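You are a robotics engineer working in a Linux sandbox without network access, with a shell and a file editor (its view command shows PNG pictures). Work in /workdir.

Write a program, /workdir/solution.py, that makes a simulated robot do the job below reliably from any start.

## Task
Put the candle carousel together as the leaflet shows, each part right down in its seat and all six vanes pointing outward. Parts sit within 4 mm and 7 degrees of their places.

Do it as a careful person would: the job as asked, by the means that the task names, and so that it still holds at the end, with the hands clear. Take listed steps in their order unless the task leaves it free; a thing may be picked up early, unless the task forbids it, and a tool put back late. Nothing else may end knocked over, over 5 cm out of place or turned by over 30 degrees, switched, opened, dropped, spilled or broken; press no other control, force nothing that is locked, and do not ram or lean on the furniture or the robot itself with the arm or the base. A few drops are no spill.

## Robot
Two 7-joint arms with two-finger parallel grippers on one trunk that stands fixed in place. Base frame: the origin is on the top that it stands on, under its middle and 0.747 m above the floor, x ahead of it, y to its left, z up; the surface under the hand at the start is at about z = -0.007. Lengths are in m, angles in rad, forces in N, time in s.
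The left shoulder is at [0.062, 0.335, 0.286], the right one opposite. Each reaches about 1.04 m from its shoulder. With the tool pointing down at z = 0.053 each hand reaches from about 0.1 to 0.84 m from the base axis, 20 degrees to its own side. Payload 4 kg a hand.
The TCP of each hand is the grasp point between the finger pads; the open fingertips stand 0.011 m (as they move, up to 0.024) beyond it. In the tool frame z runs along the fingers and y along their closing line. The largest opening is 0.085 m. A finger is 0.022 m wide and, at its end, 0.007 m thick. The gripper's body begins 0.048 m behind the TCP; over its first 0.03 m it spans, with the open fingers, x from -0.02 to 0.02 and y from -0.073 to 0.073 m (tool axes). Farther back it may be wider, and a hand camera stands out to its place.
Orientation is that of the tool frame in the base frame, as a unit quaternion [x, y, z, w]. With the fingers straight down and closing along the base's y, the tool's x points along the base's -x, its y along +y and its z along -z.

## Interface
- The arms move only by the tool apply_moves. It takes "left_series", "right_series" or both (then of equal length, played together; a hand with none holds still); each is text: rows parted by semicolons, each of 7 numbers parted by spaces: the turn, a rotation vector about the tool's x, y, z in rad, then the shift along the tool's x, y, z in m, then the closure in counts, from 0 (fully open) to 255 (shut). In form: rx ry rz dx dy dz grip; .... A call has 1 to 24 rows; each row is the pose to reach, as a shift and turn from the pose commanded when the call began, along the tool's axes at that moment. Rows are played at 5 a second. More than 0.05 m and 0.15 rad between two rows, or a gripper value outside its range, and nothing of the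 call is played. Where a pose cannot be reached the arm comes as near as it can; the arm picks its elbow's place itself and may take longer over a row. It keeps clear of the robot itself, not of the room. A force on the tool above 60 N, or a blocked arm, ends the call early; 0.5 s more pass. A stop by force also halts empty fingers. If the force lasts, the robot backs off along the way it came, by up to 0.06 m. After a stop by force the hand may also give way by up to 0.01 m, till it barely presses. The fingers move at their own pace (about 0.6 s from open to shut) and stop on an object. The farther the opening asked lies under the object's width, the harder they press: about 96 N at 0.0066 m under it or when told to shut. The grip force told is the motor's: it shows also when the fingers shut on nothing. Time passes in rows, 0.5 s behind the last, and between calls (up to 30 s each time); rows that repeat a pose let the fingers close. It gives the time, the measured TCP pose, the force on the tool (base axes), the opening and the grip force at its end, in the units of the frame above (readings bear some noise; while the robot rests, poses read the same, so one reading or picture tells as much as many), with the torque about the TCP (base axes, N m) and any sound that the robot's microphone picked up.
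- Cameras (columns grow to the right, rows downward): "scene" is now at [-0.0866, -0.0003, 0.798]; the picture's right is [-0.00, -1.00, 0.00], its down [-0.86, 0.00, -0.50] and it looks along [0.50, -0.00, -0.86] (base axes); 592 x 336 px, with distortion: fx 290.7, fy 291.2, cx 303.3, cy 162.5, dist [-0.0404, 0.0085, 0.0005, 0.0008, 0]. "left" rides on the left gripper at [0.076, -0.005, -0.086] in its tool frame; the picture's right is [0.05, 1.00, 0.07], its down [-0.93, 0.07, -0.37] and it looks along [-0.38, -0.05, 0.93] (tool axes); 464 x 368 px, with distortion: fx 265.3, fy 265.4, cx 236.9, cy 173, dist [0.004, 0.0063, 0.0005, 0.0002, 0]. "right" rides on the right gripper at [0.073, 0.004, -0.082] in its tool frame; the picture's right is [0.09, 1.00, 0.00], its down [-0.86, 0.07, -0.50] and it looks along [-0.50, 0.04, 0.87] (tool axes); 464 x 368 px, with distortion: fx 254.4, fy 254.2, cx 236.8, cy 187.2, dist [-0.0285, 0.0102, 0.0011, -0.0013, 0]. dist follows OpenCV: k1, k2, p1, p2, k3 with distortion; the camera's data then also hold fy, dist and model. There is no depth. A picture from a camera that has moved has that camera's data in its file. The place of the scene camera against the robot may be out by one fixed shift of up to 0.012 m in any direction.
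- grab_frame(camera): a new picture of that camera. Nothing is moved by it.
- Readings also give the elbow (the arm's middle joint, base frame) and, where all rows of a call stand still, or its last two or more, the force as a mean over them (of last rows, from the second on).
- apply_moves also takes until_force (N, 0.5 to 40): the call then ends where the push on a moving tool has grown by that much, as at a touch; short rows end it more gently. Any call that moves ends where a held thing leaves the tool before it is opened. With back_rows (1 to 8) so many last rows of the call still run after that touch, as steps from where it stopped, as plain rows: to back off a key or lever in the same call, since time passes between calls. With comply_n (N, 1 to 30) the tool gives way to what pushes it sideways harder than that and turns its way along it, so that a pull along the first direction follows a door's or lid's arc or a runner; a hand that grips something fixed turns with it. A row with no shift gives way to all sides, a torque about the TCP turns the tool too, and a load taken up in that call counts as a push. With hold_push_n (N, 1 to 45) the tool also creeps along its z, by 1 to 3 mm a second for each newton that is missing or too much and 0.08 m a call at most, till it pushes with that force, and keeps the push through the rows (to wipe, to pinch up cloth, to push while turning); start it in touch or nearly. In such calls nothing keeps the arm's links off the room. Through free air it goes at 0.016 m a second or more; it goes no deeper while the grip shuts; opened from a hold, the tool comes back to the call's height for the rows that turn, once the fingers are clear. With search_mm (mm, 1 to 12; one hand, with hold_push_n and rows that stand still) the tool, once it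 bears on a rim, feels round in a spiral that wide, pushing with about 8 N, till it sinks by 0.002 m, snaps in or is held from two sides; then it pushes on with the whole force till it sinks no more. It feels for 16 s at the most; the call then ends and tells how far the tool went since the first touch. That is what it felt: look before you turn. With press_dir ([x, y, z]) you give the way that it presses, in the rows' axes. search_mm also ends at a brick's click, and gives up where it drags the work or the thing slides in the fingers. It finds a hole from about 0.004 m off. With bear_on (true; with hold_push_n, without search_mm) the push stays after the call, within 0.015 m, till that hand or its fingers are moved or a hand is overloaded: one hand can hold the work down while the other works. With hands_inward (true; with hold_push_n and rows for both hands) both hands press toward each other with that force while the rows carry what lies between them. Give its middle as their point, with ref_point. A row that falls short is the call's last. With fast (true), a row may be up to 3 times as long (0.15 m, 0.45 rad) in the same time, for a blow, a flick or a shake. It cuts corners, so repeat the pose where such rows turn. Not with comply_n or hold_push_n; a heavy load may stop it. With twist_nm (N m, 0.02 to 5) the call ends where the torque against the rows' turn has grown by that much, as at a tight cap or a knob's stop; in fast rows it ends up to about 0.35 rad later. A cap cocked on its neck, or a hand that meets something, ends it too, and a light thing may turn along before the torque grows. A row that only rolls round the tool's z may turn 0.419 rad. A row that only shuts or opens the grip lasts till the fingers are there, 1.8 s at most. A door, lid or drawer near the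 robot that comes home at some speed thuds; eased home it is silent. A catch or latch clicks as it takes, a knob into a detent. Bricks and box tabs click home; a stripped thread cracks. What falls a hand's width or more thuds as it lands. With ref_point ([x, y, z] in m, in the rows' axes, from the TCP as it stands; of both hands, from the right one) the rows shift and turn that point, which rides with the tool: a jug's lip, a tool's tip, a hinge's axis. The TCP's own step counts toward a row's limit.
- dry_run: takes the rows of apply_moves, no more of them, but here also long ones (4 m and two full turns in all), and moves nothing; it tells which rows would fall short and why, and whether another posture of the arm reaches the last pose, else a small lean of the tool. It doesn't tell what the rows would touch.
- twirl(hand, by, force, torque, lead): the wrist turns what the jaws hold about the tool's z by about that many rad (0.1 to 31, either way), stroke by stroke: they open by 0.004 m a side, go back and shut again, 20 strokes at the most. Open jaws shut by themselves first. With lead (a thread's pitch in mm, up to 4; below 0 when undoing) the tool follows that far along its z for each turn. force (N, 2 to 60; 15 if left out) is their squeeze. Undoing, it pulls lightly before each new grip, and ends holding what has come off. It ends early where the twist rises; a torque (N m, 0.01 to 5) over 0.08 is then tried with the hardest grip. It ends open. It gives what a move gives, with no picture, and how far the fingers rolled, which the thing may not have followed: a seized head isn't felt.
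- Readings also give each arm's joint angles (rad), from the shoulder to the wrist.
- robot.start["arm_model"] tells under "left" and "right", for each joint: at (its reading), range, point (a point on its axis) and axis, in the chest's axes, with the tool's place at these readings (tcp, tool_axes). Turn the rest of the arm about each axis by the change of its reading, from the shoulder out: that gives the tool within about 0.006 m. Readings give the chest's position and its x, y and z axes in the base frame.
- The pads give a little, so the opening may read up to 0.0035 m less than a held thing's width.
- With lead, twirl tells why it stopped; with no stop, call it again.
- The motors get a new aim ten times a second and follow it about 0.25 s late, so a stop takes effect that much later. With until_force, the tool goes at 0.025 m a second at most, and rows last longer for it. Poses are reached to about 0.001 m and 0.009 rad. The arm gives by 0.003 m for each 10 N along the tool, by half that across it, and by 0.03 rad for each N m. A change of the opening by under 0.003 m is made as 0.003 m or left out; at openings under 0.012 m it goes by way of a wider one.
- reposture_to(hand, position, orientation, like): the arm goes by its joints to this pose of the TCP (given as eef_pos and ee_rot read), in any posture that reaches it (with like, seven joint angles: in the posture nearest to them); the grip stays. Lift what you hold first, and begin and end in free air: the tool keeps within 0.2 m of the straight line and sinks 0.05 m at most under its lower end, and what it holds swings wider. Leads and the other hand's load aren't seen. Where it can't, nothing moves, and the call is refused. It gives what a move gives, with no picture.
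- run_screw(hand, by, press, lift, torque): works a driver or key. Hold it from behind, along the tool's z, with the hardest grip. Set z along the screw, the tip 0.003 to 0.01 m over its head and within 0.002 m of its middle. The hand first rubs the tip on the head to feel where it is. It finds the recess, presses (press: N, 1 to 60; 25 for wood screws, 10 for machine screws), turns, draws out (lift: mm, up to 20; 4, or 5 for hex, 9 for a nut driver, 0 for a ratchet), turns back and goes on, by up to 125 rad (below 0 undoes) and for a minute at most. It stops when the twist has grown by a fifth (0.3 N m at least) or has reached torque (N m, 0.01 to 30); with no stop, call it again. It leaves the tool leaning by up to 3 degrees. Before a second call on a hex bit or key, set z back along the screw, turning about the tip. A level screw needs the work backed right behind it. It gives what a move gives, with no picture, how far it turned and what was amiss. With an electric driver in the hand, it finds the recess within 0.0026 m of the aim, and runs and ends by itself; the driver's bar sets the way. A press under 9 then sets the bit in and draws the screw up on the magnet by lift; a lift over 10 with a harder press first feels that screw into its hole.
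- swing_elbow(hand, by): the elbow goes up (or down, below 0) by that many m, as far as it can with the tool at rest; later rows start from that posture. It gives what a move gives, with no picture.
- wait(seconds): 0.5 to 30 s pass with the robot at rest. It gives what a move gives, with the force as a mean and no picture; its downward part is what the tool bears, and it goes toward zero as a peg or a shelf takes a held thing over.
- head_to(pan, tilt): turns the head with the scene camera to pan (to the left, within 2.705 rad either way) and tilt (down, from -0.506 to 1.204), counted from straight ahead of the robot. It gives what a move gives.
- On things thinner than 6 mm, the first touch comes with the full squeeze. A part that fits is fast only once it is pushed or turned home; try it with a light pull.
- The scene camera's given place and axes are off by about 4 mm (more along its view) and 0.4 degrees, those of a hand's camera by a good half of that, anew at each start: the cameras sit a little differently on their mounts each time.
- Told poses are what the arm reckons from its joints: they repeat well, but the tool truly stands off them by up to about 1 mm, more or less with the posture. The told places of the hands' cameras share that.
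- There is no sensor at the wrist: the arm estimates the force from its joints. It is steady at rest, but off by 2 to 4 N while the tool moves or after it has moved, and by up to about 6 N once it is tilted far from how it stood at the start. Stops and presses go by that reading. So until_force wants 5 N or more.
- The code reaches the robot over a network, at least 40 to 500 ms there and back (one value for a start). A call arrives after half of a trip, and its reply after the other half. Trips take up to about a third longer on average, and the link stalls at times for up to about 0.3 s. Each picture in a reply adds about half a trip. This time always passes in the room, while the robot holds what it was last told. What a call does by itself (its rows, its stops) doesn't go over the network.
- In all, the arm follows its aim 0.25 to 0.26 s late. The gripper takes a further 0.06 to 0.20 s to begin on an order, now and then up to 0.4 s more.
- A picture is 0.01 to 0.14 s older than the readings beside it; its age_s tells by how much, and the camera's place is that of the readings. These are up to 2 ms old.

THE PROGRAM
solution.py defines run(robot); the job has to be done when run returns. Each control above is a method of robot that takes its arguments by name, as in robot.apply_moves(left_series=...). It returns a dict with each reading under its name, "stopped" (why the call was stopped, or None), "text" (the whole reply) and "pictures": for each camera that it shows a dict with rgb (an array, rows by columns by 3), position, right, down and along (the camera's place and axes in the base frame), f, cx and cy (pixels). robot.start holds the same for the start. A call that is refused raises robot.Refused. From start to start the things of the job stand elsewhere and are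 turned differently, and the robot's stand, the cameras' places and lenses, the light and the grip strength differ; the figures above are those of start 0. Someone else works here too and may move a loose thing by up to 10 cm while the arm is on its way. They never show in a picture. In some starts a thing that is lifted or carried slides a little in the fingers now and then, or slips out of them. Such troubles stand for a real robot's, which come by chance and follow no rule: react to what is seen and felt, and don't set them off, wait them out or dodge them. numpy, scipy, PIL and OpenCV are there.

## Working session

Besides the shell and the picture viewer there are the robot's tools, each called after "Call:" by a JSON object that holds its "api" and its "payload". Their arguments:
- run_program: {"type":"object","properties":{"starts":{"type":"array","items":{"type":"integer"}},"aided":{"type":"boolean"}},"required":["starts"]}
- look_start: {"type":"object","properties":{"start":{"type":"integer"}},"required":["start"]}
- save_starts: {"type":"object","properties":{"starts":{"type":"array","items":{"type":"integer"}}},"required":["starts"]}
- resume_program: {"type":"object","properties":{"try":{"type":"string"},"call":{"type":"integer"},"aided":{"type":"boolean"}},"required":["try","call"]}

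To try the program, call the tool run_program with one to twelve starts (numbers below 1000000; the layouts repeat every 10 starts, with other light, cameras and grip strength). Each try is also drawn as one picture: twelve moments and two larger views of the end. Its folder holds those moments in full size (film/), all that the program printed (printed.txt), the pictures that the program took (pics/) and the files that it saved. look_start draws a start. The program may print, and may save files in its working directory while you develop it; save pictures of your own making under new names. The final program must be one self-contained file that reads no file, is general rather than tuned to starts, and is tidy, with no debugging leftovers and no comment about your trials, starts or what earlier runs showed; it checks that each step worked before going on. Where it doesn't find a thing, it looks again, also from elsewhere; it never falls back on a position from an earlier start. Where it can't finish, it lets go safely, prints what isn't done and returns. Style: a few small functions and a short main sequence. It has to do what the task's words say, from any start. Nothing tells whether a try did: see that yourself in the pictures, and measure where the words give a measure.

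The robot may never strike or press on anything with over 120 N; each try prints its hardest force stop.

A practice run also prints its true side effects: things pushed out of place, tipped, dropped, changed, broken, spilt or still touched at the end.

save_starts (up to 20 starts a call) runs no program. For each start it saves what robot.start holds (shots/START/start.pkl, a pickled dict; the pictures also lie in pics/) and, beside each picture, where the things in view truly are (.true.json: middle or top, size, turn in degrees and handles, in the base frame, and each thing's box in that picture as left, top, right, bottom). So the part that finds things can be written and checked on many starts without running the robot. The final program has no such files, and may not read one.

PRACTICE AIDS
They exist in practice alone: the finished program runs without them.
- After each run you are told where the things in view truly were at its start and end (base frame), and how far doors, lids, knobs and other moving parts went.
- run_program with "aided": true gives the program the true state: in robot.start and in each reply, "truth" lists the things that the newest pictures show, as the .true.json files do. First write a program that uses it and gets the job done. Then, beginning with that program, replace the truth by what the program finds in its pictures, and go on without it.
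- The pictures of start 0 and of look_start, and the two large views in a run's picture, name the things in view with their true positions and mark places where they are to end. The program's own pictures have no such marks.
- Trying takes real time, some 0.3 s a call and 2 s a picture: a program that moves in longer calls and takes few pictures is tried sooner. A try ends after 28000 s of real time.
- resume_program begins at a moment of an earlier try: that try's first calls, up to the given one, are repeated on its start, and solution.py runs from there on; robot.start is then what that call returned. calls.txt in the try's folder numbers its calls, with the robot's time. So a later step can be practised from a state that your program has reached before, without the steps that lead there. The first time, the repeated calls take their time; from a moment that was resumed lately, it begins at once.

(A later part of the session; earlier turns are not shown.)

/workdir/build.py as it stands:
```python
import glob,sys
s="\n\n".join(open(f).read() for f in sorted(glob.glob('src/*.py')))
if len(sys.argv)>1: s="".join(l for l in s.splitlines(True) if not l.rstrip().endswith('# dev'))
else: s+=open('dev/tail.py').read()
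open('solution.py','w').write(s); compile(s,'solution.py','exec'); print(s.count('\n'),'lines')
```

```bash
cd /workdir && cat src/60_plan.py src/50_arm.py
```

```text
# ---------------------------------------------------------------- choosing a grasp

# Where the pads take each part (mm), its width there, how far the fingertips reach past that point, how far
# they open to let go, and how the hand is turned about the part's z and then about its x (degrees).
Hold = collections.namedtuple("Hold", "point width reach slack yaw roll", defaults=(8, 0, 0))
HOLDS = {
    "turntable": [Hold((0, 0, 112), 11.5, 16, 28), Hold((0, 0, 60), 11.5, 14, 28)],
    "fir": [Hold((0, 0, 12), 26.5, 6), Hold((0, 0, 12), 26.5, 3.5)],
    "snowman": [Hold((0, 0, 12), 24.6, 6), Hold((0, 0, 12), 24.6, 3.5)],
    "candle": [Hold((0, 0, 42), 12.8, 16, 16), Hold((0, 0, 42), 12.8, -3, 16)],
    "post": [Hold((0, 0, 90), 17, 18, 16), Hold((0, 0, 72), 16, 0, 16)],
    "beam": [Hold((x, 0, 5.5), 25, 3.5, 20) for x in (0, -30, 30, -55, 55)],
    "hub": [Hold((0, 0, 14), 55.6, 9, 28, 90)],
    "vane": [Hold((x, 0, 5.6), width, 3.6, 8, yaw, roll) for yaw in (0, 180)
             for x, width, roll in ((13, 9.6, 0), (24, 11.3, 90), (24, 11.3, -90))],
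}
# Holds on a vane's peg and across the edges of its stem, good for carrying it but not for seating it.
ROUGH_HOLDS = {"vane": [Hold((0, 0, -7), 7.7, 5, yaw=yaw, roll=180) for yaw in (90, -90)]
               + [Hold((16, 0, 5.6), 12.4, 3.6, roll=roll) for roll in np.degrees(around(16))]}
# What may point down when a vane is let go, so that it settles the right way up or at least on its side.
LAYINGS = {"vane": [(0.1, 0.35, -0.93), (0.05, 0.65, -0.76), (-0.1, 1, 0), (0, 1, 0.15), (0.1, 1, 0.3)]}
TOO_COSTLY = 40
Plan = collections.namedtuple("Plan", "cost part tool hold goal spin", defaults=[TOO_COSTLY] + [None] * 5)


class Room:
    """A map of the heights around a place, for judging how near the hand comes to things."""

    def __init__(self, centre, bodies, table):
        self.centre, self.tall = centre, [b for b in bodies if b.name in ("robot", "leaflet")]
        tops = [np.full((800, 800), table + 2.2 * MM, np.float32)]
        solids = [b.world(s) for b in bodies for s in b.shape.solids if b not in self.tall]
        for corners in sorted(solids, key=lambda c: c[:, 2].max()):
            cv2.fillConvexPoly(tops[0], cv2.convexHull(self.cells(corners)), corners[:, 2].max())
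        for grow in (2, 2, 4, 6, 10):
            tops.append(cv2.dilate(tops[-1], cv2.getStructuringElement(cv2.MORPH_ELLIPSE, (2 * grow + 1,) * 2)))
        self.tops = np.dstack(tops)

    def cells(self, points):
        return np.int32((points[:, :2] - self.centre[:2]) / MM + 400.5)

    def crowding(self, hand, T, forearm):
        points, few = (np.vstack([moved(T, hand.skin(spacing)), forearm]) for spacing in (6 * MM, 0.04))
        (x, y), z = self.cells(points).clip(0, 799).T, points[:, 2]
        headroom = np.minimum(0.2 * (z - z.min()) - 1.5 * MM, 8 * MM)
        gaps = np.array([body.distance(few).min() for body in self.tall])
        return (((z - headroom)[:, None] < self.tops[y, x]).any(0) @ [50, 3, 1.5, 0.8, 0.3, 0.1]
                + sum(8 * np.maximum(1 - gaps / 0.05, 0) ** 2 + 50 * (gaps < 0)))

    def costs(self, gap_mm, poses, failed):
        """For each tool pose, how awkward it is to come down to it; poses like the failed ones cost more."""
        cost = strain(poses) + 0.2 * (strain(raised(poses, 0.06)) + strain(within_reach(raised(poses, 0.18))))
        for T in failed:
            cost += 5 * np.exp(-(((poses - T) * [1, 1, 1, 20]) ** 2).sum((1, 2)))
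        hand, forearms = hand_shape(round(gap_mm), camera=True), forearm_points(poses)
        for k in np.flatnonzero(cost < TOO_COSTLY):
            cost[k] += self.crowding(hand, poses[k], forearms[k])
        return cost


def grasps_on(part, holds):
    """Tool poses in the part's frame that hold it; upright ones and earlier holds cost less."""
    for pitch, (rank, hold) in itertools.product(sorted(np.radians(range(-60, 61, 10)), key=abs), enumerate(holds)):
        lift = max(0, hold.reach * np.cos(pitch) + 11.5 * abs(np.sin(pitch)) + 2 - abs(hold.point[2]))
        tool = (pose(np.multiply(hold.point, MM * part.size), np.radians((hold.roll, 0, 0)))
                @ yawed(np.radians(180 + hold.yaw), UP * lift * MM) @ FINGERS_DOWN @ pose(turn=(0, pitch, 0))
                @ pose(UP * (hold.reach * MM - fingertip(hold.width * MM))))
        if min(Body(hand_shape(round(hold.width + 3), camera=True), tool).distance(part.shape.marks[::5] * part.size)) > 0:
            yield 2 * abs(pitch) + min(1.5 * rank, 4), tool, hold


def best_plan(part, holds, goals, bodies, table, failed):
    """The roomiest way to take a part from where it lies to one of the goal poses."""
    spins = placings([(0, 0, 0)], around(KINDS[part.name].symmetry))
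    ends, best = np.vstack([goal @ spins for goal in goals]), Plan()
    here, there = Room(part.at, bodies, table), Room(goals[0][:3, 3], bodies, table)
    for cost, tool, hold in grasps_on(part, holds):
        taking = cost + here.costs(hold.width + 16, part.T @ spins @ tool, failed)
        if taking.min() < best.cost:
            total = taking.min() + there.costs(hold.width + hold.slack, ends @ tool, failed) + 8 * (1 - ends[:, 2, 2])
            first, (goal, last) = spins[taking.argmin()], divmod(total.argmin(), len(spins))
            if total.min() < best.cost:
                best = Plan(total.min(), part, first @ tool, hold, goal, spins[last] @ inv(first))
    return best


def layings(part, spot, downs):
    """Poses of a part just over a spot on the table, with one of its directions pointing down."""
    tilts = [aligning(unit(np.array(down)), -UP) for down in downs]
    heights = [2 * MM - moved(tilt, part.shape.corners * part.size)[:, 2].min() for tilt in tilts]
    return np.vstack([placings([spot + UP * height], around(12)) @ tilt for tilt, height in zip(tilts, heights)])
# ---------------------------------------------------------------- the arm

SHOULDER = np.array([0.06, -0.33, 0.286])
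UPPER_ARM, FOREARM, WRIST_TO_TCP = 0.421, 0.314, 0.31
FINGERS_DOWN = pose(turn=(np.pi, 0, 0))


def wrist_of(poses):
    return poses[..., :3, 3] - WRIST_TO_TCP * poses[..., :3, 2] - SHOULDER


def within_reach(poses):
    """The poses, drawn in on their level as far as the arm needs it."""
    wrist, poses = wrist_of(poses), poses.copy()
    level, most = wrist * [1, 1, 0], np.sqrt(np.maximum(0.71 ** 2 - wrist[..., 2:] ** 2, 0.04))
    poses[..., :3, 3] -= unit(level) * np.maximum(np.linalg.norm(level, axis=-1, keepdims=True) - most, 0)
    return poses


def joints(poses):
    """For each tool pose, the joint angles that reach it with the elbow up."""
    wrist = wrist_of(poses)
    span, bearing = np.linalg.norm(wrist, axis=1), np.arctan2(wrist[:, 1], wrist[:, 0])
    elbow = np.arccos(np.clip((span ** 2 - UPPER_ARM ** 2 - FOREARM ** 2) / (2 * UPPER_ARM * FOREARM), -1, 1))
    shoulder = np.arccos(wrist[:, 2] / span) - np.arctan2(np.sin(elbow), UPPER_ARM / FOREARM + np.cos(elbow))
    tool = Rotation.from_euler("ZY", np.c_[bearing, shoulder + elbow]).inv().as_matrix() @ poses[:, :3, :3]
    roll = np.arctan(tool[:, 1, 2] / (tool[:, 0, 2] + 1e-9))
    tool = Rotation.from_rotvec(-roll[:, None] * UP).as_matrix() @ tool
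    bend, twist = np.arctan2(tool[:, 0, 2], tool[:, 2, 2]), np.arctan2(tool[:, 1, 0], -tool[:, 1, 1])
    return np.c_[bearing, shoulder, 0 * roll, elbow, -roll, bend, twist]


def strain(poses):
    """For each tool pose, a cost that grows steeply near the limits of the arm."""
    span, (bend, twist) = np.linalg.norm(wrist_of(poses), axis=1), abs(joints(poses)[:, 5:]).T
    excess = [(span - 0.7) / 0.012, (0.3 - span) / 0.02, (bend - 1.85) / 0.12, (twist - 2.8) / 0.2, twist / 8]
    return (np.maximum(excess, 0) ** 2).sum(0) + 200 * ((span > 0.732) | (span < 0.25) | (bend > 2.03))


def forearm_points(poses):
    """For each tool pose, points on the lower half of the forearm."""
    bearing, shoulder, _, elbow = joints(poses).T[:4]
    turns = Rotation.from_euler("ZY", np.c_[bearing, shoulder + elbow]).as_matrix()
    points = lathe(*[(z, 50) for z in range(-160, 41, 20)], sides=12) * MM
    return points @ turns.transpose(0, 2, 1) + (wrist_of(poses) + SHOULDER)[:, None]


class Arm:
    """The right arm. `aim` is the pose commanded last, `T` the measured one."""

    def __init__(self, robot):
        self.robot, self.reply, self.closure, self.mount = robot, robot.start, 0, np.eye(4)
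        self.aim = self.T
        self.camera = inv(self.T) @ camera_pose(robot.start["pictures"]["right"])

    @property
    def T(self):
        return pose(self.reply["right_eef_pos"], Rotation.from_quat(self.reply["right_ee_rot"]).as_rotvec())

    @property
    def gap(self):
        return self.reply["right_finger_gap"]

    def is_at(self, goal, near):
        return abs((goal - self.T) * [0.1, 0.1, 0.1, 1]).max() < near

    def look(self):
        picture = self.robot.grab_frame(camera="right")["pictures"]["right"]
        dev_picture(self, picture)  # dev
        return View(picture, self.mount, Body(hand_shape(round(self.gap / MM)), camera_pose(picture) @ inv(self.camera)))

    def follow(self, path, **options):
        """Plays poses as rows; gives the reason if the robot stopped on the way."""
        for first in range(0, len(path), 22):
            rows = [inv(self.aim) @ T for T in path[first:first + 22]]
            series = ";".join(" ".join(f"{v:.5f}" for v in (*turn_of(r), *r[:3, 3])) + f" {self.closure}" for r in rows)
            self.reply = self.robot.apply_moves(right_series=series, **options)
            self.aim = self.aim @ rows[-1]
            dev_move(self, options)  # dev
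            if self.reply["stopped"] or not self.is_at(self.aim, 5 * MM):
                self.aim = self.T
                return self.reply["stopped"]

    def move(self, goal, step=0.04, **options):
        way = inv(self.aim) @ goal
        count = 1 + int(max(np.linalg.norm(way[:3, 3]) / step, np.linalg.norm(turn_of(way)) / 0.14))
        shares = np.arange(1, count + 1) / count
        return self.follow([self.aim @ pose(way[:3, 3] * k, turn_of(way) * k) for k in shares], **options)

    def swing(self, goal):
        """Goes through free air by the joints, into the posture with the elbow up."""
        try:
            self.reply = self.robot.reposture_to(
                hand="right", position=goal[:3, 3].tolist(), like=joints(goal[None])[0].clip(-3, 3).tolist(),
                orientation=Rotation.from_matrix(goal[:3, :3]).as_quat().tolist())
        except self.robot.Refused as refusal:
            print("REFUSED", refusal, joints(goal[None]))  # dev
            return self.move(goal)
        self.aim = self.T if self.reply["stopped"] else goal
        dev_move(self, "swing")  # dev
        return self.reply["stopped"]

    def jaws(self, gap):
        self.closure = int(np.clip(255 * (1 - gap / 0.0852), 0, 255))
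        self.follow([self.aim])

    def aimed(self, eye, target):
        """The tool pose from which the camera looks at a target, with the picture's top outward."""
        along = unit(np.subtract(target, eye))
        right = unit(np.cross(along, (eye - SHOULDER) * [1, 1, 0]))
        camera = pose(eye)
        camera[:3, :3] = np.c_[right, np.cross(along, right), along]
        return camera @ inv(self.camera)


def park_left_hand(robot):
    start = Rotation.from_quat(robot.start["left_ee_rot"])
    x, y, z = start.inv().apply(np.subtract((0.35, 0.55, 0.35), robot.start["left_eef_pos"]))
    robot.apply_moves(left_series=";".join(f"0 0 0 {x * k:.4f} {y * k:.4f} {z * k:.4f} 0" for k in np.linspace(0, 1, 20)))
```

```bash
cd /workdir && cat src/10_geom.py src/20_models.py
```

```text
"""Assembles the candle carousel with the right hand, guided by that hand's camera.

Every part has a solid model. Parts are found by colour and shape, measured by fitting the
model's outline to the pictures, and seated by a guarded push whose depth is checked.
"""
import collections
import contextlib
import functools
import itertools

import cv2
import numpy as np
from scipy import ndimage
from scipy.spatial import ConvexHull
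from scipy.spatial.transform import Rotation

MM = 0.001
UP = np.array([0.0, 0.0, 1.0])


class Trouble(Exception):
    """A step did not work."""


def check(ok, complaint):
    if not ok:
        raise Trouble(complaint)


# ---------------------------------------------------------------- geometry

def unit(v):
    return v / (np.linalg.norm(v, axis=-1, keepdims=True) + 1e-12)


def pose(at=(0, 0, 0), turn=(0, 0, 0)):
    T = np.eye(4)
    T[:3, :3], T[:3, 3] = cv2.Rodrigues(np.array(turn, float))[0], at
    return T


def yawed(angle, at=(0, 0, 0)):
    return pose(at, (0, 0, angle))


def placings(places, turns):
    """A stack of poses: every turn about the vertical at every place."""
    poses = np.repeat([yawed(a) for a in turns], len(places), 0)
    poses[:, :3, 3] = np.tile(places, (len(turns), 1))
    return poses


def inv(T):
    return np.linalg.inv(T)


def moved(T, points):
    """Points as carried by one pose, or by each of a stack of poses."""
    if T.ndim == 3:
        return points @ T[:, :3, :3].transpose(0, 2, 1) + T[:, None, :3, 3]
    return points @ T[:3, :3].T + T[:3, 3]


def raised(T, height):
    return pose(UP * height) @ T


def turn_of(T):
    return Rotation.from_matrix(T[:3, :3]).as_rotvec()


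def yaw_of(T):
    return np.arctan2(T[1, 0], T[0, 0])


def aligning(a, b):
    """The shortest turn that takes direction a to direction b."""
    axis = np.cross(a, b) + [1e-9, 0, 0]
    return pose(turn=axis / np.linalg.norm(axis) * np.arctan2(np.linalg.norm(axis), np.dot(a, b)))


def around(count):
    return np.arange(count) * 2 * np.pi / count


def ring(radius, z, x=0.0, y=0.0, sides=24, phase=0.0):
    a = around(sides) + phase
    return np.c_[x + radius * np.cos(a), y + radius * np.sin(a), np.full(sides, z)]


def lathe(*profile, **where):
    """Corners of a convex body of revolution, from (z, radius) pairs."""
    return np.vstack([ring(r, z, **where) for z, r in profile])


def box(xs, ys, zs):
    return np.array(list(itertools.product(xs, ys, zs)), float)


class Shape:
    """A union of convex solids with hole rims drawn on it; given in mm, kept in m."""

    def __init__(self, solids, rims=(), lower_rims=()):
        self.solids = [np.asarray(s) * MM for s in solids]
        self.corners = np.vstack(self.solids)
        hulls = [ConvexHull(s) for s in self.solids]
        planes = [np.unique(h.equations.round(7), axis=0) for h in hulls]
        self.planes = np.vstack(planes)
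        self.firsts = np.cumsum([0] + [len(p) for p in planes[:-1]])
        edges = [(*np.delete(h.points[h.simplices[i]], k, 0), h.equations[i, :3], h.equations[j, :3])
                 for h in hulls for (i, k), j in np.ndenumerate(h.neighbors)
                 if i < j and h.equations[i, :3] @ h.equations[j, :3] < 0.9999]
        for loops, face in ((rims, UP), (lower_rims, -UP)):
            edges += [(a * MM, b * MM, face, face) for r in loops for a, b in zip(r, np.roll(r, 1, 0))]
        marks = []
        for a, b, one, other in edges:
            count = max(1, round(np.linalg.norm(b - a) / (1.5 * MM)))
            marks += [(a + (b - a) * (k + 0.5) / count, unit(b - a), one, other) for k in range(count)]
        self.marks, self.along, self.one, self.other = np.array(marks).transpose(1, 0, 2)
        bend = (self.one * self.other).sum(1)
        self.sharp = (bend < 0.5) | (bend > 0.99999)

    @functools.lru_cache(None)
    def cloud(self, near, far):
        """Points spread over the layer between two distances from the surface."""
        points = np.random.default_rng(0).uniform(self.corners.min(0) - far, self.corners.max(0) + far, (8000, 3))
        distance = self.distance(points)
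        return points[(near < distance) & (distance < far)][:600]

    @functools.lru_cache(None)
    def skin(self, spacing):
        """Points all over the surface."""
        points = []
        for a, b, c in (solid[face] for solid in self.solids for face in ConvexHull(solid).simplices):
            n = 1 + int(np.linalg.norm([b - a, c - b, a - c], axis=1).max() / spacing)
            points += [a + (i * (b - a) + j * (c - a)) / n for i in range(n + 1) for j in range(n + 1 - i)]
        apart = np.unique(np.round(np.array(points) / spacing), axis=0, return_index=True)[1]
        return np.vstack([self.corners, np.array(points)[apart]])

    def distance(self, points):
        """A lower bound of each point's distance from the shape, negative inside."""
        d = points @ self.planes[:, :3].T + self.planes[:, 3]
        return np.maximum.reduceat(d, self.firsts, axis=1).min(1)

    def hides(self, points, eye):
        """Whether the shape lies between each point and the eye."""
        at_point = points @ self.planes[:, :3].T + self.planes[:, 3] + 0.1 * MM
        slope = self.planes[:, :3] @ eye + self.planes[:, 3] - at_point + 1e-12
        cut = -at_point / slope
        enter = np.maximum.reduceat(np.where(slope < 0, cut, 0), self.firsts, axis=1)
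        leave = np.minimum.reduceat(np.where(slope > 0, cut, 1), self.firsts, axis=1)
        return (np.maximum(enter, 0) < np.minimum(leave, 1)).any(1)

    def outline(self, eye):
        """Indices of the marks that show as edges from the eye."""
        sight = eye - self.marks
        one, other = (self.one * sight).sum(1) > 0, (self.other * sight).sum(1) > 0
        picked = np.flatnonzero((one != other) | (one & self.sharp))
        return picked[~self.hides(self.marks[picked], eye)]


class Body:
    """A shape of some size at a pose in the base frame."""

    def __init__(self, shape, T, size=1.0, name=""):
        self.shape, self.T, self.size, self.name = shape, T, size, name

    @property
    def at(self):
        return self.T[:3, 3]

    @property
    def top(self):
        return self.world(self.shape.corners)[:, 2].max()

    @property
    def middle(self):
        return self.world(self.shape.cloud(-1, 0).mean(0))

    def posed(self, T):
        return Body(self.shape, T, self.size, self.name)

    def local(self, points):
        return (points - self.at) @ self.T[:3, :3] / self.size

    def world(self, points):
        return moved(self.T, points * self.size)

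    def distance(self, points):
        return self.shape.distance(self.local(points)) * self.size

    def hides(self, points, eye):
        return self.shape.hides(self.local(points), self.local(eye))


# ---------------------------------------------------------------- the parts (mm)

SOCKETS = [(74.8, 0), (-74.8, 0)]
CUPS = [(38.39 * a, 66.49 * b) for a in (1, -1) for b in (1, -1)]
PEGS = [(31.55, 0), (-31.55, 0)]
SLOTS = (np.arange(6) - 2.5) * 53.74


def turned(*pieces):
    return [lathe(*profile) for profile in pieces]


def base_shape():
    solids = [lathe((0, 103.56), (16.1, 103.56), sides=6), lathe((14, 9.6), (19.8, 9.6)),
              lathe((14, 3), (40, 3), (41, 2), sides=12)]
    solids += [lathe((14, 14.57), (30.6, 14.57), x=x, y=y) for x, y in SOCKETS]
    solids += [lathe((14, r), (z, r), x=x, y=y) for x, y in CUPS for z, r in ((31.4, 9.75), (19.1, 16.4))]
    return Shape(solids, [ring(10.42, 30.6, *s) for s in SOCKETS] + [ring(6.9, 31.4, *c) for c in CUPS])


def hub_shape():
    hole = ring(4.15 * 2 ** 0.5, 24.8, x=19.18, sides=4, phase=np.pi / 4)
    return Shape([lathe((0, 32.1), (24.8, 32.1), sides=6, phase=np.pi / 6)],
                 [ring(4.08, 24.8, sides=16)] + [moved(yawed(a), hole) for a in around(6)])


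def vane_shape():
    blade = np.vstack([box([x], (-w, w), (-1.2, 1.2)) for x, w in ((27.9, 8.5), (88.2, 22.1), (99.7, 16.2))])
    return Shape([box((-4.8, 30.5), (-4.8, 4.8), (0, 11.3)), box((-3.85, 3.85), (-3.85, 3.85), (-14.7, 2)),
                  moved(pose((0, 0, 5.65), (0.436, 0, 0)), blade)])


PEG_SOLIDS = [lathe((7.5, 2.9), (15.8, 2.9), (17.2, 1.9), x=x, sides=12) for x, _ in PEGS]
SHAPES = {
    "base": base_shape(), "hub": hub_shape(), "vane": vane_shape(), "pegs": Shape(PEG_SOLIDS),
    "turntable": Shape([lathe((0, 48.1), (7.6, 48.1), sides=48)] + PEG_SOLIDS
                       + turned([(6, 7.7), (28.2, 7.7), (33.2, 5.75)], [(28, 5.75), (135, 5.75)],
                                [(133, 3.85), (150.3, 3.85), (152.3, 2.6)])),
    "fir": Shape(turned([(0, 12.4), (13.1, 12.4)], [(12.1, 13.8), (25.8, 7)], [(25.3, 10.9), (39.4, 4.6)],
                        [(38.9, 9.1), (60.1, 0.3)])),
    "snowman": Shape(turned([(0, 12.7), (12.6, 12.7)],
                            [(12.1, 4.1), (15.7, 8.9), (20.7, 11.7), (26.8, 11.7), (31.8, 8.9), (35.4, 4.1)],
                            [(34.3, 4.1), (38.4, 7.7), (41.9, 8.4), (47.5, 6.4)],
                            [(47, 9.3), (48.5, 9.3)], [(47.5, 5.9), (57.3, 5.9)])),
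    "candle": Shape(turned([(0, 5.8), (1, 6.4), (62, 6.4), (65, 4), (66.5, 0.5)])),
    "post": Shape(turned([(0, 7.8), (2, 9.3), (23, 9.3), (27.5, 6.6)], [(27, 6.6), (32, 8.6), (37.5, 6.3)],
                         [(37, 6.3), (65, 7.9), (80, 7.7), (99, 5.8)], [(98.5, 5.8), (105, 8.2), (114.5, 8.3)],
                         [(113, 3.35), (127, 3.35), (128.6, 2.2)])),
    "beam": Shape([box((-90.2, 90.2), (-12.5, 12.5), (0, 11.1))],
                  [ring(6.3, 11.1)] + [ring(4.12, 11.1, *s, sides=16) for s in SOCKETS]),
    "rack": Shape([box((-15.1, 32.6), (-153.6, 153.6), (0, 7.2))]
                  + [box((-8.6, 8.6), (y - 8.6, y + 8.6), (5, 22.2)) for y in SLOTS]),
    "leaflet": Shape([np.vstack([box((-12, 0), (-210, 210), [0]), box((-160, -148), (-210, 210), [255])])]),
}

# Colour, number, rotational symmetry, the least score of a match, and the directions that can point down at rest.
Kind = collections.namedtuple("Kind", "colour count symmetry least downs")
KINDS = {
    "robot": Kind("white", 0, 1, 0, []),
    "base": Kind("wood", 1, 2, 0.15, [-UP]),
    "leaflet": Kind("white", 1, 1, 0.08, [-UP]),
    "turntable": Kind("pale", 1, 36, 0.25, [-UP, (0.95, 0, 0.3)]),
    "vane": Kind("pale", 6, 1, 0.22, [(0.05, 0, -1), (0.2, 0.41, -0.89), (0.08, -0.42, 0.9), (-0.16, 0.98, -0.07)]),
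    "rack": Kind("wood", 1, 1, 0.15, [-UP]),
    "beam": Kind("wood", 1, 2, 0.25, [-UP, (0, 1, 0)]),
    "hub": Kind("wood", 1, 6, 0.25, [-UP, (1, 0, 0)]),
    "candle": Kind("red", 4, 36, 0.12, [-UP, (1, 0, 0)]),
    "post": Kind("wood", 2, 36, 0.18, [-UP, (1, 0, 0.01)]),
    "fir": Kind("green", 1, 36, 0.05, [-UP, (0.98, 0, 0.17)]),
    "snowman": Kind("white", 1, 36, 0.18, [-UP, (1, 0, 0.06)]),
}


def fingertip(gap):
    """How far the fingertips stand beyond the TCP at this opening."""
    return (24 - 13 * (gap / 0.085) ** 2) * MM


def way_out(T):
    """The direction along the pads in which a hand at this pose leaves: up, or back if it is rolled over."""
    side, along = T[:3, 1], T[:3, 2]
    return unit(UP - side * side[2] - along * side[2] ** 2)


@functools.lru_cache(None)
def hand_shape(gap_mm, camera=False):
    g, tip = gap_mm / 2, fingertip(gap_mm * MM) / MM
    joint = np.array([62 + g / 6, -64 - g / 2])
    finger = [np.vstack([box((-11.5, 11.5), (g, g + 7), (tip - 39, tip)), box((-8, 8), [g + 14], (tip - 39, tip - 5))]),
              np.vstack([box((-19.5, 19.5), (g, g + 15), (tip - 37, tip - 48)), box((-20, 20), (4, 21), [-85])]),
              np.vstack([box((-8, 8), (g + 10, g + 32), [tip - 43]), box((-8, 8), [joint[0] + 4], joint[1] + [-7, 7])])]
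    palm = np.vstack([box((-15, 15), (-24, 24), [-48]), box((-16, 16), (-43, 43), (-75, -100))])
    return Shape([s * [1, side, 1] for s in finger for side in (1, -1)]
                 + [palm, lathe((-97, 40), (-330, 50), sides=12), box((-60, -25), (-20, 20), (-82, -122))]
                 + [box((35, 75), (-12, 12), (-100, -170)), box((60, 108), (-25, 25), (-72, -115))] * camera)


def fixtures():
    """The robot's own trunk and arm bases."""
    trunk = Shape([lathe((0, 56), (120, 56)), box((-60, 90), (-38, 38), (90, 190)), box((-120, 15), (-35, 35), (190, 700))])
    stand = Shape([lathe((0, 52), (340, 52))])
    return [Body(trunk, pose(), name="robot")] + [Body(stand, pose((0.06, y, 0)), name="robot") for y in (0.33, -0.33)]
```

```bash
cd /workdir && cat src/30_vision.py src/40_search.py dev/tail.py; python build.py
```

```text
# ---------------------------------------------------------------- measuring by outlines

FAINT = 0.04


def camera_pose(picture):
    axes = np.array([picture["right"], picture["down"], picture["along"]]).T
    return pose(picture["position"], Rotation.from_matrix(axes).as_rotvec())


class View:
    """A picture of the hand's camera. `mount` corrects the camera's stated pose."""

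    def __init__(self, picture, mount, hand):
        self.rgb, self.stated, self.mount, self.hand = picture["rgb"], camera_pose(picture), mount, hand
        self.focal = np.array([picture["f"], picture.get("fy", picture["f"])])
        self.centre = np.array([picture["cx"], picture["cy"]])
        self.dist = picture.get("dist", np.zeros(5))
        mix = np.float32([[0.3, 0.5, 0.2], [0.6, 0, -0.6], [0.35, -0.7, 0.35]])
        fine = cv2.resize(np.float32(self.rgb) @ mix.T, None, fx=2, fy=2, interpolation=cv2.INTER_CUBIC)
        fine = cv2.GaussianBlur(fine, (0, 0), 1.0)
        gx, gy = (cv2.Sobel(fine, -1, *d, scale=0.25) for d in ((1, 0), (0, 1)))
        light = cv2.GaussianBlur(fine[..., 0], (0, 0), 10) + 40
        self.slopes = np.dstack([(a * b).sum(2) / light ** 2 for a, b in ((gx, gx), (gx, gy), (gy, gy))])

    @property
    def T(self):
        return self.stated @ self.mount

    @property
    def eye(self):
        return self.T[:3, 3]

    def project(self, points):
        q = moved(inv(self.T), points)
        x, y = (np.clip(q[..., k] / np.maximum(q[..., 2], 1e-4), -1.6, 1.6) for k in (0, 1))
        k1, k2, p1, p2 = self.dist[:4]
        r = x * x + y * y
        gain = 1 + k1 * r + k2 * r * r + 2 * (p1 * y + p2 * x)
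        return np.stack([x * gain + p2 * r, y * gain + p1 * r], -1) * self.focal + self.centre

    def shows(self, points, others=()):
        """Which points lie in the picture with nothing in front of them."""
        uv = self.project(points)
        seen = ((uv > 3) & (uv < np.array(self.rgb.shape[1::-1]) - 4)).all(1)
        for body in (self.hand, *others):
            bounds = self.project(body.world(body.shape.corners))
            near = seen & ((uv > bounds.min(0)) & (uv < bounds.max(0))).all(1)
            if near.any():
                seen[near] = ~body.hides(points[near], self.eye)
        return seen

    def cover(self, body, grow):
        """The pixels that a body takes up, with a border."""
        mask = np.zeros(self.rgb.shape[:2], np.uint8)
        for corners in map(body.world, body.shape.solids):
            if ((corners - self.eye) @ self.T[:3, 2]).min() > 0:
                cv2.fillConvexPoly(mask, cv2.convexHull(np.int32(self.project(corners).round())), 1)
        return cv2.dilate(mask, None, iterations=grow) > 0

    def outline(self, body, others=()):
        """A body's visible edge points, their normals in the picture and the pixels per metre."""
        index = body.shape.outline(body.local(self.eye))
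        index = index[self.shows(body.world(body.shape.marks[index]), [b for b in others if b is not body])]
        points = body.world(body.shape.marks[index])
        gain = (self.project(points[:, None] + 1e-5 * np.eye(3)) - self.project(points)[:, None]) / 1e-5
        along = np.einsum("nk,nkj->nj", body.shape.along[index] @ body.T[:3, :3].T, gain)
        return points, unit(along[:, ::-1] * [1, -1]), gain

    def contrast(self, uv, normal):
        """Strength of the edges across `normal` (n, 2) at the pixels `uv` (n, m, 2)."""
        xx, xy, yy = cv2.remap(self.slopes, np.float32(uv * 2 + 0.5), None, cv2.INTER_LINEAR).transpose(2, 0, 1)
        a, b = np.float32(normal.T[:, :, None])
        across = np.maximum(a * a * xx + 2 * a * b * xy + b * b * yy, 0)
        return np.maximum(np.sqrt(across) - np.sqrt(np.maximum(xx + yy - across, 0)), 0)

    def edginess(self, uv, normal):
        """For m placings `uv` (m, n, 2) of n outline points, how surely each lies on an edge (n, m)."""
        square = self.contrast(uv.swapaxes(0, 1), normal) ** 2
        return square / (square + FAINT ** 2)

    def nearest_edges(self, uv, normal, reach):
        """Distance in pixels from each point to the best edge along its normal, and its weight."""
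        steps = np.arange(-reach - 0.5, reach + 0.6, 0.5)
        s = self.contrast(uv[:, None] + steps[:, None] * normal[:, None], normal)
        peaks = (s[:, 1:-1] > s[:, :-2]) & (s[:, 1:-1] >= s[:, 2:])
        best = (peaks * s[:, 1:-1] * np.exp(-2 * (steps[1:-1] / reach) ** 2)).argmax(1)
        before, top, after = (s[np.arange(len(s)), best + k] for k in range(3))
        shift = 0.25 * (after - before) / np.maximum(2 * top - before - after, 1e-6)
        return steps[best + 1] + np.clip(shift, -0.5, 0.5), peaks.any(1) * top ** 2 / (top ** 2 + FAINT ** 2)


def fit(body, views, play, others=(), axes=None, reaches=(6, 4, 3, 2, 2), calibrate=False):
    """Moves the body until its outline lies on the edges in the views; gives the share that does.

    `play` tells how far it may be off: three shifts (mm) and three turns (degrees) in the frame
    `axes`. With `calibrate`, its size and the camera's mount are fitted as well.
    """
    axes = pose(body.at) if axes is None else axes
    spread = 1e-8 + np.r_[np.multiply(play[:3], MM), np.radians(play[3:]),
                          calibrate * np.array([0.05] + [3 * MM] * 3 + [0.006] * 3),
                          [0.3 * MM * (len(views) > 1)] * (3 * len(views))]
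    state = np.zeros(len(spread))
    for reach in reaches:
        matrix, pull, support = np.diag(spread ** -2), -state / spread ** 2, [[0]]
        for k, view in enumerate(views):
            points, normal, gain = view.outline(body, others)
            if len(points) < 8:
                continue
            wobble = slice(13 + 3 * k, 16 + 3 * k)
            miss, weight = view.nearest_edges(view.project(points + state[wobble]), normal, reach)
            weight = weight / (1 + (miss / (0.4 * reach)) ** 2) ** 2
            g = np.einsum("nkj,nj->nk", gain, normal)
            J = np.zeros((len(miss), len(spread)))
            J[:, :3], J[:, 3:6] = g @ axes[:3, :3], np.cross(points - axes[:3, 3], g) @ axes[:3, :3]
            J[:, 6], J[:, wobble] = ((points - body.at) * g).sum(1), g
            J[:, 7:10], J[:, 10:13] = -g @ view.T[:3, :3], np.cross(g, points - view.eye) @ view.T[:3, :3]
            matrix, pull = matrix + J.T @ (J * weight[:, None]), pull + J.T @ (weight * miss)
            support.append(weight)
        step = np.linalg.solve(matrix, pull)
        state += step
        body.T = axes @ pose(step[:3], step[3:6]) @ inv(axes) @ body.T
        if calibrate:
            body.size *= 1 + step[6]
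            views[0].mount[:] = views[0].mount @ pose(step[7:10], step[10:13])
    return np.concatenate(support).mean()


def planar(axes, steps):
    """Motions in the plane of `axes`, from rows of two shifts (mm) and a turn (degrees)."""
    motions = np.tile(np.eye(4), (len(steps), 1, 1))
    motions[:, :3, :3] = Rotation.from_rotvec(np.radians(steps) * UP).as_matrix()
    motions[:, :2, 3] = steps[:, :2] * MM
    return axes @ motions @ inv(axes)


def nudged(body, view, others):
    """The body at the best of all poses nearby on the same level."""
    points, normal, _ = (a[::1 + len(a) // 150] for a in view.outline(body, others))
    if not len(points):
        return body
    motions = planar(pose(body.at), box(range(-10, 11), range(-10, 11), range(-12, 13)))
    return body.posed(motions[view.edginess(view.project(moved(motions, points)), normal).sum(0).argmax()] @ body.T)


def track(part, first, view):
    """The pose of a held part that stood as `part` in the view `first` and may have slid between the pads."""
    points, normal, _ = (a[::1 + len(a) // 200] for a in first.outline(part))
    carry, side = view.hand.T @ inv(first.hand.T), view.hand.T[:3, 1]
    if len(points) < 20:
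        return carry @ part.T
    miss, weight = first.nearest_edges(first.project(points), normal, 3)
    axes, down = view.hand.T @ pose(UP * 0.012), -way_out(view.hand.T)
    axes[:3, :3] = np.c_[np.cross(down, side), down, side]

    def scores(steps):
        uv = view.project(moved(planar(axes, steps) @ carry, points)) + miss[:, None] * normal
        return weight @ view.edginess(uv, normal) / (weight @ weight + 1) - abs(steps) @ [0.01, 0.003, 0.01]

    slide = np.zeros(3)
    for steps in (box(range(-8, 9), range(-8, 19), range(-20, 21)), box(*[np.linspace(-1, 1, 11)] * 3)):
        slide = slide + steps[scores(slide + steps).argmax()]
    if scores(slide[None])[0] < scores(box((-0.4, 0, 0.4), (-0.4, 0, 0.4), [0])).max() + 0.03:
        slide = np.zeros(3)
    dev_track(part, slide, scores(np.array([0 * slide, slide])))  # dev
    return planar(axes, slide[None])[0] @ carry @ part.T
# ---------------------------------------------------------------- finding by colour and shape

# log(red / green), log(blue / green) and a fifth of the log brightness, each less that of the grey gripper
COLOURS = {"table": [(-0.29, 0.12, 0.26), (-0.16, 0.22, 0.26), (-0.08, 0.28, 0.26), (-0.14, 0.08, 0.26),
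                     (-0.14, 0.04, 0.02), (-0.05, 0.12, 0.02)],
           "green": [(-0.48, -0.35, 0.06)], "white": [(0.01, -0.02, 0.29), (0.01, -0.02, 0.14)],
           "red": [(0.9, 0.15, 0.09), (0.82, -0.28, 0.09), (1.3, 0.3, 0.12)],
           "pale": [(0.12, -0.21, 0.32), (0.08, -0.32, 0.22)], "wood": [(0.35, -0.28, 0.22), (0.34, -0.4, 0.1)]}


def tint(view, colour, known=()):
    """For each pixel, how surely it has the colour and how much it counts beside the known things."""
    logs = np.log(np.float32(view.rgb) + 10) @ np.float32([[1, 0, 1 / 15], [-1, -1, 1 / 15], [0, 1, 1 / 15]])
    logs -= np.median(logs[ndimage.binary_erosion(view.cover(view.hand, 0), iterations=8)], 0)
    near = {name: np.min([cv2.subtract(logs, (*c, 0)) ** 2 @ np.ones(3, np.float32) for c in shades], 0) ** -2
            for name, shades in COLOURS.items()}
    sure = near[colour] / sum(near.values())
    weight = 1 - np.float32(view.cover(view.hand, 3))
    if colour == "white":
        weight *= np.clip((logs[..., 2] - 0.13) / 0.06, 0.1, 1)
    for body in known:
        cover = view.cover(body, 1)
        sure[cover] *= sure[cover] * (KINDS[body.name].colour != colour)
        weight[cover] *= 0.25 + 0.75 * sure[cover]
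    return view, np.dstack([sure * weight, weight])


def sample(view, layers, points):
    """Mean of the layers over each row of points."""
    uv = np.rint(view.project(points)).astype(np.int32)
    height, width = layers.shape[:2]
    padded = np.pad(layers, ((1, 1), (1, 1), (0, 0)))
    return padded[np.clip(uv[..., 1], -1, height) + 1, np.clip(uv[..., 0], -1, width) + 1].mean(1)


def share(tints, points, unseen=0):
    """For each row of points, the share of the colour among what the views show there."""
    sure, seen = sum(sample(*t, points) for t in tints).T
    return (sure + 0.3 * unseen) / (seen + 0.3)


def likeness(body, tints):
    """How fully the body's silhouettes have its colour, less how much of it lies around them."""
    sums = np.zeros((2, 2))
    for view, layers in tints:
        inside, near, far = (view.cover(body, grow) for grow in (0, 1, 5))
        sums += [layers[part].sum(0) / (part.sum() + 20) for part in (inside, far & ~near)]
    return sums[0, 0] / (sums[0, 1] + 0.1) - (sums[1, 0] + 0.1) / (sums[1, 1] + 0.1)


def bare_table(views, height):
    """A grid of points 5 mm apart at the table's height, and which of them show the bare top."""
    grid = np.dstack(np.meshgrid(np.arange(-0.1, 1.1, 5 * MM), np.arange(-0.8, 0.6, 5 * MM), height))
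    blue = share([tint(v, "table") for v in views], grid.reshape(-1, 1, 3)).reshape(grid.shape[:2]) > 0.6
    labels, _ = ndimage.label(ndimage.binary_opening(blue, iterations=2))
    return grid, np.uint8(labels == 1 + np.bincount(labels.ravel(), minlength=2)[1:].argmax())


def table_spots(views, height):
    grid, bare = bare_table(views, height)
    check(bare.any(), "the table is not found")
    return grid[cv2.fillConvexPoly(bare, cv2.convexHull(cv2.findNonZero(bare)), 1) > 0]


def free_spot(views, height):
    """The spot in easy reach that has the most bare table around it."""
    grid, bare = bare_table(views, height)
    handy = (abs(np.linalg.norm((grid - SHOULDER)[..., :2], axis=2) - 0.5) < 0.12) & (grid[..., 0] > 0.27)
    return grid[handy][ndimage.distance_transform_edt(bare)[handy].argmax()]


def rest_poses(name, size):
    """The ways a part can rest on the plane z = 0, with its middle over the origin."""
    for k, down in enumerate(KINDS[name].downs):
        T = aligning(unit(np.array(down)), -UP)
        x, y, _ = moved(T, SHAPES[name].cloud(-1, 0)).mean(0)
        racked = 8.6 * MM * (name == "vane" and k == 0)
        yield pose(np.multiply((-x, -y, racked - moved(T, SHAPES[name].corners)[:, 2].min()), size)) @ T


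def guesses(body, spots, tints, count):
    """The likeliest poses, apart from each other, of a body that rests as it does now."""
    width = max(2 * MM, 0.02 * np.ptp(body.shape.corners))
    core, rim = body.shape.cloud(-1, 0), body.shape.cloud(width, 3 * width)
    core, rim = body.world(core[:150]), body.world(rim[~body.shape.hides(rim, body.local(UP))][:150])

    def ranked(poses, points):
        score = share(tints, moved(poses, core[:points])) - 0.6 * share(tints, moved(poses, rim[:points]), 1)
        return poses[np.argsort(-score)]

    places = spots[share(tints, (spots + core.mean(0))[:, None]) > 0.25]
    turns = around(36)[:36 // KINDS[body.name].symmetry if body.T[2, 2] > 0.999 else 36]
    poses = placings(places[::1 + len(places) * len(turns) // 30000], turns)
    poses = ranked(ranked(poses, 12)[:2500], 80)
    nearby = placings(box(*[(-4, -2, 0, 2, 4)] * 2, [0]) * width / 2, np.radians([-6, -3, 0, 3, 6]))
    for _ in range(count):
        if len(poses):
            yield ranked(poses[0] @ nearby, 150)[0] @ body.T
            poses = poses[np.linalg.norm(poses[:, :2, 3] - poses[0, :2, 3], axis=1) > 0.02]


def find(name, size, spots, views, known, count=1):
    """The best matches for a part among all that is not known yet."""
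    tints, found = [tint(v, KINDS[name].colour, known) for v in views], []
    reaches = (10, 7) * (np.ptp(SHAPES[name].corners) > 0.17).item() + (5, 4, 3, 2)
    for rest in rest_poses(name, size):
        for T in guesses(Body(SHAPES[name], rest, size, name), spots, tints, 1 if name == "base" else 2 * count + 1):
            for turn in around(24)[:12 if name == "base" else 1]:
                body = Body(SHAPES[name], T @ yawed(turn), size, name)
                support = fit(body, views, (4, 4, 1, 0, 0, 5), known, reaches=reaches)
                body.dbg = (likeness(body, tints), support)  # dev
                found.append((likeness(body, tints) * support ** 0.5, body))
    best = []
    for score, body in sorted(found, key=lambda f: -f[0]):
        if score > KINDS[name].least and not any(overlap(body, other) for other in best + list(known)):
            best.append(body)
    print("found", name, *[f"{(b.at / MM).round()}{np.round(b.dbg, 2)}{np.degrees(np.arccos(b.T[2, 2].clip(-1, 1))):.0f}" for b in best[:count + 1]])  # dev
    return best[:count]


def overlap(one, other):
    return (other.distance(one.world(one.shape.cloud(-1, 0))) < 2 * MM).mean() > 0.15 or (
        one.name == other.name and np.linalg.norm((one.middle - other.middle)[:2]) < 0.012)


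# dev helpers
import pickle, traceback
DEV = dict(n=0)
np.set_printoptions(precision=2, suppress=True, linewidth=200)
def dev_picture(arm, picture):
    DEV["n"] += 1
    pickle.dump(dict(picture={k: v for k, v in picture.items()}, T=arm.T, gap=arm.gap, truth=DEV.get("truth"), mount=arm.mount.copy(), camera=arm.camera), open("p%03d.pkl" % DEV["n"], "wb"))
def dev_move(arm, options):
    r = arm.reply; e = (arm.T[:3, 3] - arm.aim[:3, 3]) / MM
    print("      mv t=%.0f" % r["clock"], np.round(arm.T[:3, 3] / MM), "e", e.round(1), np.degrees(turn_of(arm.T @ inv(arm.aim))).round(1), "F", r["right_contact_force"], "gap %.1f" % (arm.gap / MM), np.round(r["right_joint angles"], 1), options or "", r["stopped"] or "", r.get("sound", "") or "")
    if r["stopped"] and "until_force" not in options or "search_mm" in options: print("      mv TEXT", [l for l in r["text"].split("\n") if not l.startswith(("left_", "right_", "chest", "head", "clock"))])
def dev_fit(what, body, before, view, support, like, axes=None):
    R = np.eye(3) if axes is None else axes[:3, :3]
    print("  p%d" % DEV["n"], what, body.name, "q %.2f %.2f" % (support, like), ((body.at - before[:3, 3]) @ R / MM).round(1), (np.degrees(turn_of(body.T @ inv(before))) @ R).round(1))
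    pickle.dump((DEV["n"], what, body.name, body.T, body.size, before), open("fits.pkl", "ab"))
def dev_track(part, slide, scores):
    print("  p%d" % DEV["n"], "in hand", part.name, "q %.2f %.2f" % tuple(scores), *(["SLIDE", slide] if slide.any() else []))
def dev_save(what, body):
    pickle.dump((DEV["n"], what, body.name, body.T, body.size, body.T), open("fits.pkl", "ab"))
_run = run
def run(robot):
    class R:
        def __getattr__(self, k): return getattr(robot, k)
        def grab_frame(self, **k):
            r = robot.grab_frame(**k); DEV["truth"] = r.get("truth"); return r
    try: _run(R())
    except Trouble as t: print("GAVE UP", t)
    except Exception: print(traceback.format_exc())
    print('\n' * 700 + ' ' * 3000)
1213 lines
```

Call:
{"api": "run_program", "payload": {"starts": [54,55,64,74], "aided": true}}

```text
start 54: the program ran to its end; ended at 1411 s after 659 calls; force stops 0; side effects: none; picture: runs/016_start54/film.png
truly, at the start (base frame, m): carousel base middle [0.449, -0.05, 0.013], turned 154.0 degrees; turntable middle [0.155, -0.133, 0.068], turned -155.0 degrees; toy fir middle [0.187, 0.209, 0.022], turned -134.0 degrees; toy snowman middle [0.281, 0.182, 0.02], turned -28.0 degrees; turned post middle [0.332, 0.051, 0.056], turned 113.0 degrees; turned post middle [0.356, 0.101, 0.056], turned 126.0 degrees; cross beam middle [0.527, 0.083, -0.002], turned -36.0 degrees; small candle middle [0.431, 0.192, 0.026], turned 134.0 degrees; small candle middle [0.373, 0.134, 0.026], turned 110.0 degrees; small candle middle [0.314, 0.217, 0.026], turned 176.0 degrees; small candle middle [0.23, 0.202, 0.026], turned 158.0 degrees; vane hub middle [0.661, -0.071, 0.004], turned -1.0 degrees; vane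 middle [0.873, -0.235, -0.001], turned -81.0 degrees; vane middle [0.735, -0.175, 0.014], turned -39.0 degrees; vane middle [0.701, -0.217, 0.014], turned -39.0 degrees; vane middle [0.667, -0.258, 0.014], turned -39.0 degrees
truly, at the end (base frame, m): carousel base middle [0.449, -0.052, 0.013], turned 153.0 degrees; turntable middle [0.449, -0.052, 0.088], turned 161.0 degrees; toy fir middle [0.438, -0.082, 0.05], turned -128.0 degrees; toy snowman middle [0.458, -0.022, 0.048], turned 149.0 degrees; turned post middle [0.515, -0.085, 0.073], turned 84.0 degrees; turned post middle [0.382, -0.019, 0.073], turned 90.0 degrees; cross beam middle [0.449, -0.052, 0.128], turned -26.0 degrees; small candle middle [0.513, -0.01, 0.045], turned 155.0 degrees; small candle middle [0.453, -0.129, 0.045], turned 3.0 degrees; small candle middle [0.385, -0.094, 0.045], turned 107.0 degrees; small candle middle [0.444, 0.024, 0.045], turned 51.0 degrees; vane hub middle [0.449, -0.052, 0.158], turned 5.0 degrees; vane middle [0.516, -0.045, 0.168], turned 5.0 degrees; vane middle [0.411, 0.003, 0.169], turned 125.0 degrees; vane middle [0.421, -0.112, 0.171], turned -115.0 degrees; vane middle [0.477, 0.009, 0.168], turned 65.0 degrees

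start 55: the program ran to its end; ended at 1008 s after 492 calls; force stops 0; side effects: none; picture: runs/016_start55/film.png
truly, at the start (base frame, m): carousel base middle [0.34, -0.17, 0.013], turned 118.0 degrees; turntable middle [0.137, -0.064, 0.069], turned -52.0 degrees; toy fir middle [0.059, 0.078, 0.022], turned 149.0 degrees; toy snowman middle [0.129, 0.077, 0.021], turned 95.0 degrees; turned post middle [0.288, 0.035, 0.058], turned 159.0 degrees; turned post middle [0.207, 0.071, 0.058], turned 160.0 degrees; cross beam middle [0.432, -0.01, -0.002], turned -37.0 degrees; small candle middle [0.337, 0.062, 0.026], turned 162.0 degrees; small candle middle [0.263, 0.004, 0.026], turned 104.0 degrees; small candle middle [0.265, 0.067, 0.026], turned 173.0 degrees; small candle middle [0.254, 0.155, 0.026], turned 131.0 degrees; vane hub middle [0.598, -0.117, 0.005], turned -99.0 degrees; vane middle [0.763, -0.229, -0.001], turned -28.0 degrees; vane middle [0.663, -0.244, 0.014], turned -40.0 degrees; vane middle [0.628, -0.286, 0.014], turned -40.0 degrees; vane middle [0.593, -0.329, 0.014], turned -40.0 degrees
truly, at the end (base frame, m): carousel base middle [0.34, -0.17, 0.013], turned 118.0 degrees; turntable middle [0.339, -0.17, 0.09], turned -10.0 degrees; toy fir middle [0.345, -0.138, 0.051], turned 82.0 degrees; toy snowman middle [0.334, -0.202, 0.049], turned -31.0 degrees; turned post middle [0.303, -0.103, 0.075], turned 163.0 degrees; turned post middle [0.376, -0.238, 0.075], turned 92.0 degrees; cross beam middle [0.339, -0.17, 0.131], turned 118.0 degrees; small candle middle [0.381, -0.104, 0.046], turned 156.0 degrees; small candle middle [0.298, -0.237, 0.046], turned -92.0 degrees; small candle middle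 [0.261, -0.168, 0.046], turned 128.0 degrees; small candle middle [0.418, -0.173, 0.046], turned 101.0 degrees; vane hub middle [0.339, -0.17, 0.162], turned -63.0 degrees; vane middle [0.371, -0.231, 0.173], turned -63.0 degrees; vane middle [0.377, -0.113, 0.174], turned 57.0 degrees; vane middle [0.302, -0.228, 0.173], turned -123.0 degrees; vane middle [0.408, -0.174, 0.173], turned -3.0 degrees

start 64: the program ran to its end; ended at 860 s after 494 calls; force stops 0; side effects: none; picture: runs/016_start64/film.png
truly, at the start (base frame, m): carousel base middle [0.449, -0.05, 0.013], turned 154.0 degrees; turntable middle [0.155, -0.133, 0.068], turned -155.0 degrees; toy fir middle [0.187, 0.209, 0.022], turned -134.0 degrees; toy snowman middle [0.281, 0.182, 0.02], turned -28.0 degrees; turned post middle [0.332, 0.051, 0.056], turned 113.0 degrees; turned post middle [0.356, 0.101, 0.056], turned 126.0 degrees; cross beam middle [0.527, 0.083, -0.002], turned -36.0 degrees; small candle middle [0.431, 0.192, 0.026], turned 134.0 degrees; small candle middle [0.373, 0.134, 0.026], turned 110.0 degrees; small candle middle [0.314, 0.217, 0.026], turned 176.0 degrees; small candle middle [0.23, 0.202, 0.026], turned 158.0 degrees; vane hub middle [0.661, -0.071, 0.004], turned -1.0 degrees; vane middle [0.875, -0.235, -0.001], turned -78.0 degrees; vane middle [0.735, -0.175, 0.014], turned -39.0 degrees; vane middle [0.701, -0.217, 0.014], turned -39.0 degrees; vane middle [0.667, -0.258, 0.014], turned -39.0 degrees
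truly, at the end (base frame, m): carousel base middle [0.449, -0.051, 0.013], turned 154.0 degrees; turntable middle [0.449, -0.051, 0.088], turned 154.0 degrees; toy fir middle [0.435, -0.079, 0.05], turned -136.0 degrees; turned post middle [0.382, -0.018, 0.073], turned 77.0 degrees; turned post middle [0.516, -0.084, 0.073], turned 93.0 degrees; cross beam middle [0.449, -0.051, 0.128], turned -27.0 degrees; small candle middle [0.454, -0.128, 0.045], turned 37.0 degrees; small candle middle [0.444, 0.025, 0.045], turned 158.0 degrees; small candle middle [0.513, -0.009, 0.045], turned 103.0 degrees; small candle middle [0.385, -0.093, 0.045], turned 77.0 degrees; vane hub middle [0.449, -0.051, 0.158], turned 64.0 degrees; vane middle [0.478, 0.009, 0.169], turned 64.0 degrees; vane middle [0.486, -0.107, 0.17], turned -56.0 degrees; vane middle [0.419, -0.111, 0.169], turned -116.0 degrees; vane middle [0.412, 0.005, 0.168], turned 124.0 degrees; vane middle [0.515, -0.047, 0.17], turned 4.0 degrees

start 74: the program ran to its end; ended at 968 s after 515 calls; force stops 0; side effects: none; picture: runs/016_start74/film.png
truly, at the start (base frame, m): carousel base middle [0.449, -0.05, 0.013], turned 154.0 degrees; turntable middle [0.155, -0.133, 0.068], turned -155.0 degrees; toy fir middle [0.187, 0.209, 0.022], turned -134.0 degrees; toy snowman middle [0.281, 0.182, 0.02], turned -28.0 degrees; turned post middle [0.332, 0.051, 0.056], turned 113.0 degrees; turned post middle [0.356, 0.101, 0.056], turned 126.0 degrees; cross beam middle [0.527, 0.083, -0.002], turned -36.0 degrees; small candle middle [0.431, 0.192, 0.026], turned 134.0 degrees; small candle middle [0.373, 0.134, 0.026], turned 110.0 degrees; small candle middle [0.314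, 0.217, 0.026], turned 176.0 degrees; small candle middle [0.23, 0.202, 0.026], turned 158.0 degrees; vane hub middle [0.661, -0.071, 0.004], turned -1.0 degrees; vane middle [0.88, -0.237, -0.001], turned -79.0 degrees; vane middle [0.735, -0.175, 0.014], turned -39.0 degrees; vane middle [0.701, -0.217, 0.014], turned -39.0 degrees; vane middle [0.667, -0.258, 0.014], turned -39.0 degrees
truly, at the end (base frame, m): carousel base middle [0.449, -0.05, 0.013], turned 154.0 degrees; turntable middle [0.449, -0.05, 0.088], turned 158.0 degrees; toy fir middle [0.438, -0.079, 0.05], turned -129.0 degrees; turned post middle [0.516, -0.083, 0.073], turned 83.0 degrees; turned post middle [0.382, -0.017, 0.073], turned 96.0 degrees; cross beam middle [0.45, -0.05, 0.128], turned -26.0 degrees; small candle middle [0.513, -0.007, 0.045], turned 71.0 degrees; small candle middle [0.445, 0.027, 0.045], turned 154.0 degrees; small candle middle [0.454, -0.127, 0.045], turned 67.0 degrees; small candle middle [0.386, -0.092, 0.045], turned 77.0 degrees; vane hub middle [0.45, -0.05, 0.158], turned 64.0 degrees; vane middle [0.516, -0.045, 0.168], turned 4.0 degrees; vane middle [0.487, -0.105, 0.17], turned -56.0 degrees; vane middle [0.421, -0.11, 0.17], turned -116.0 degrees; vane middle [0.479, 0.01, 0.168], turned 64.0 degrees; vane middle [0.412, 0.006, 0.169], turned 124.0 degrees
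```

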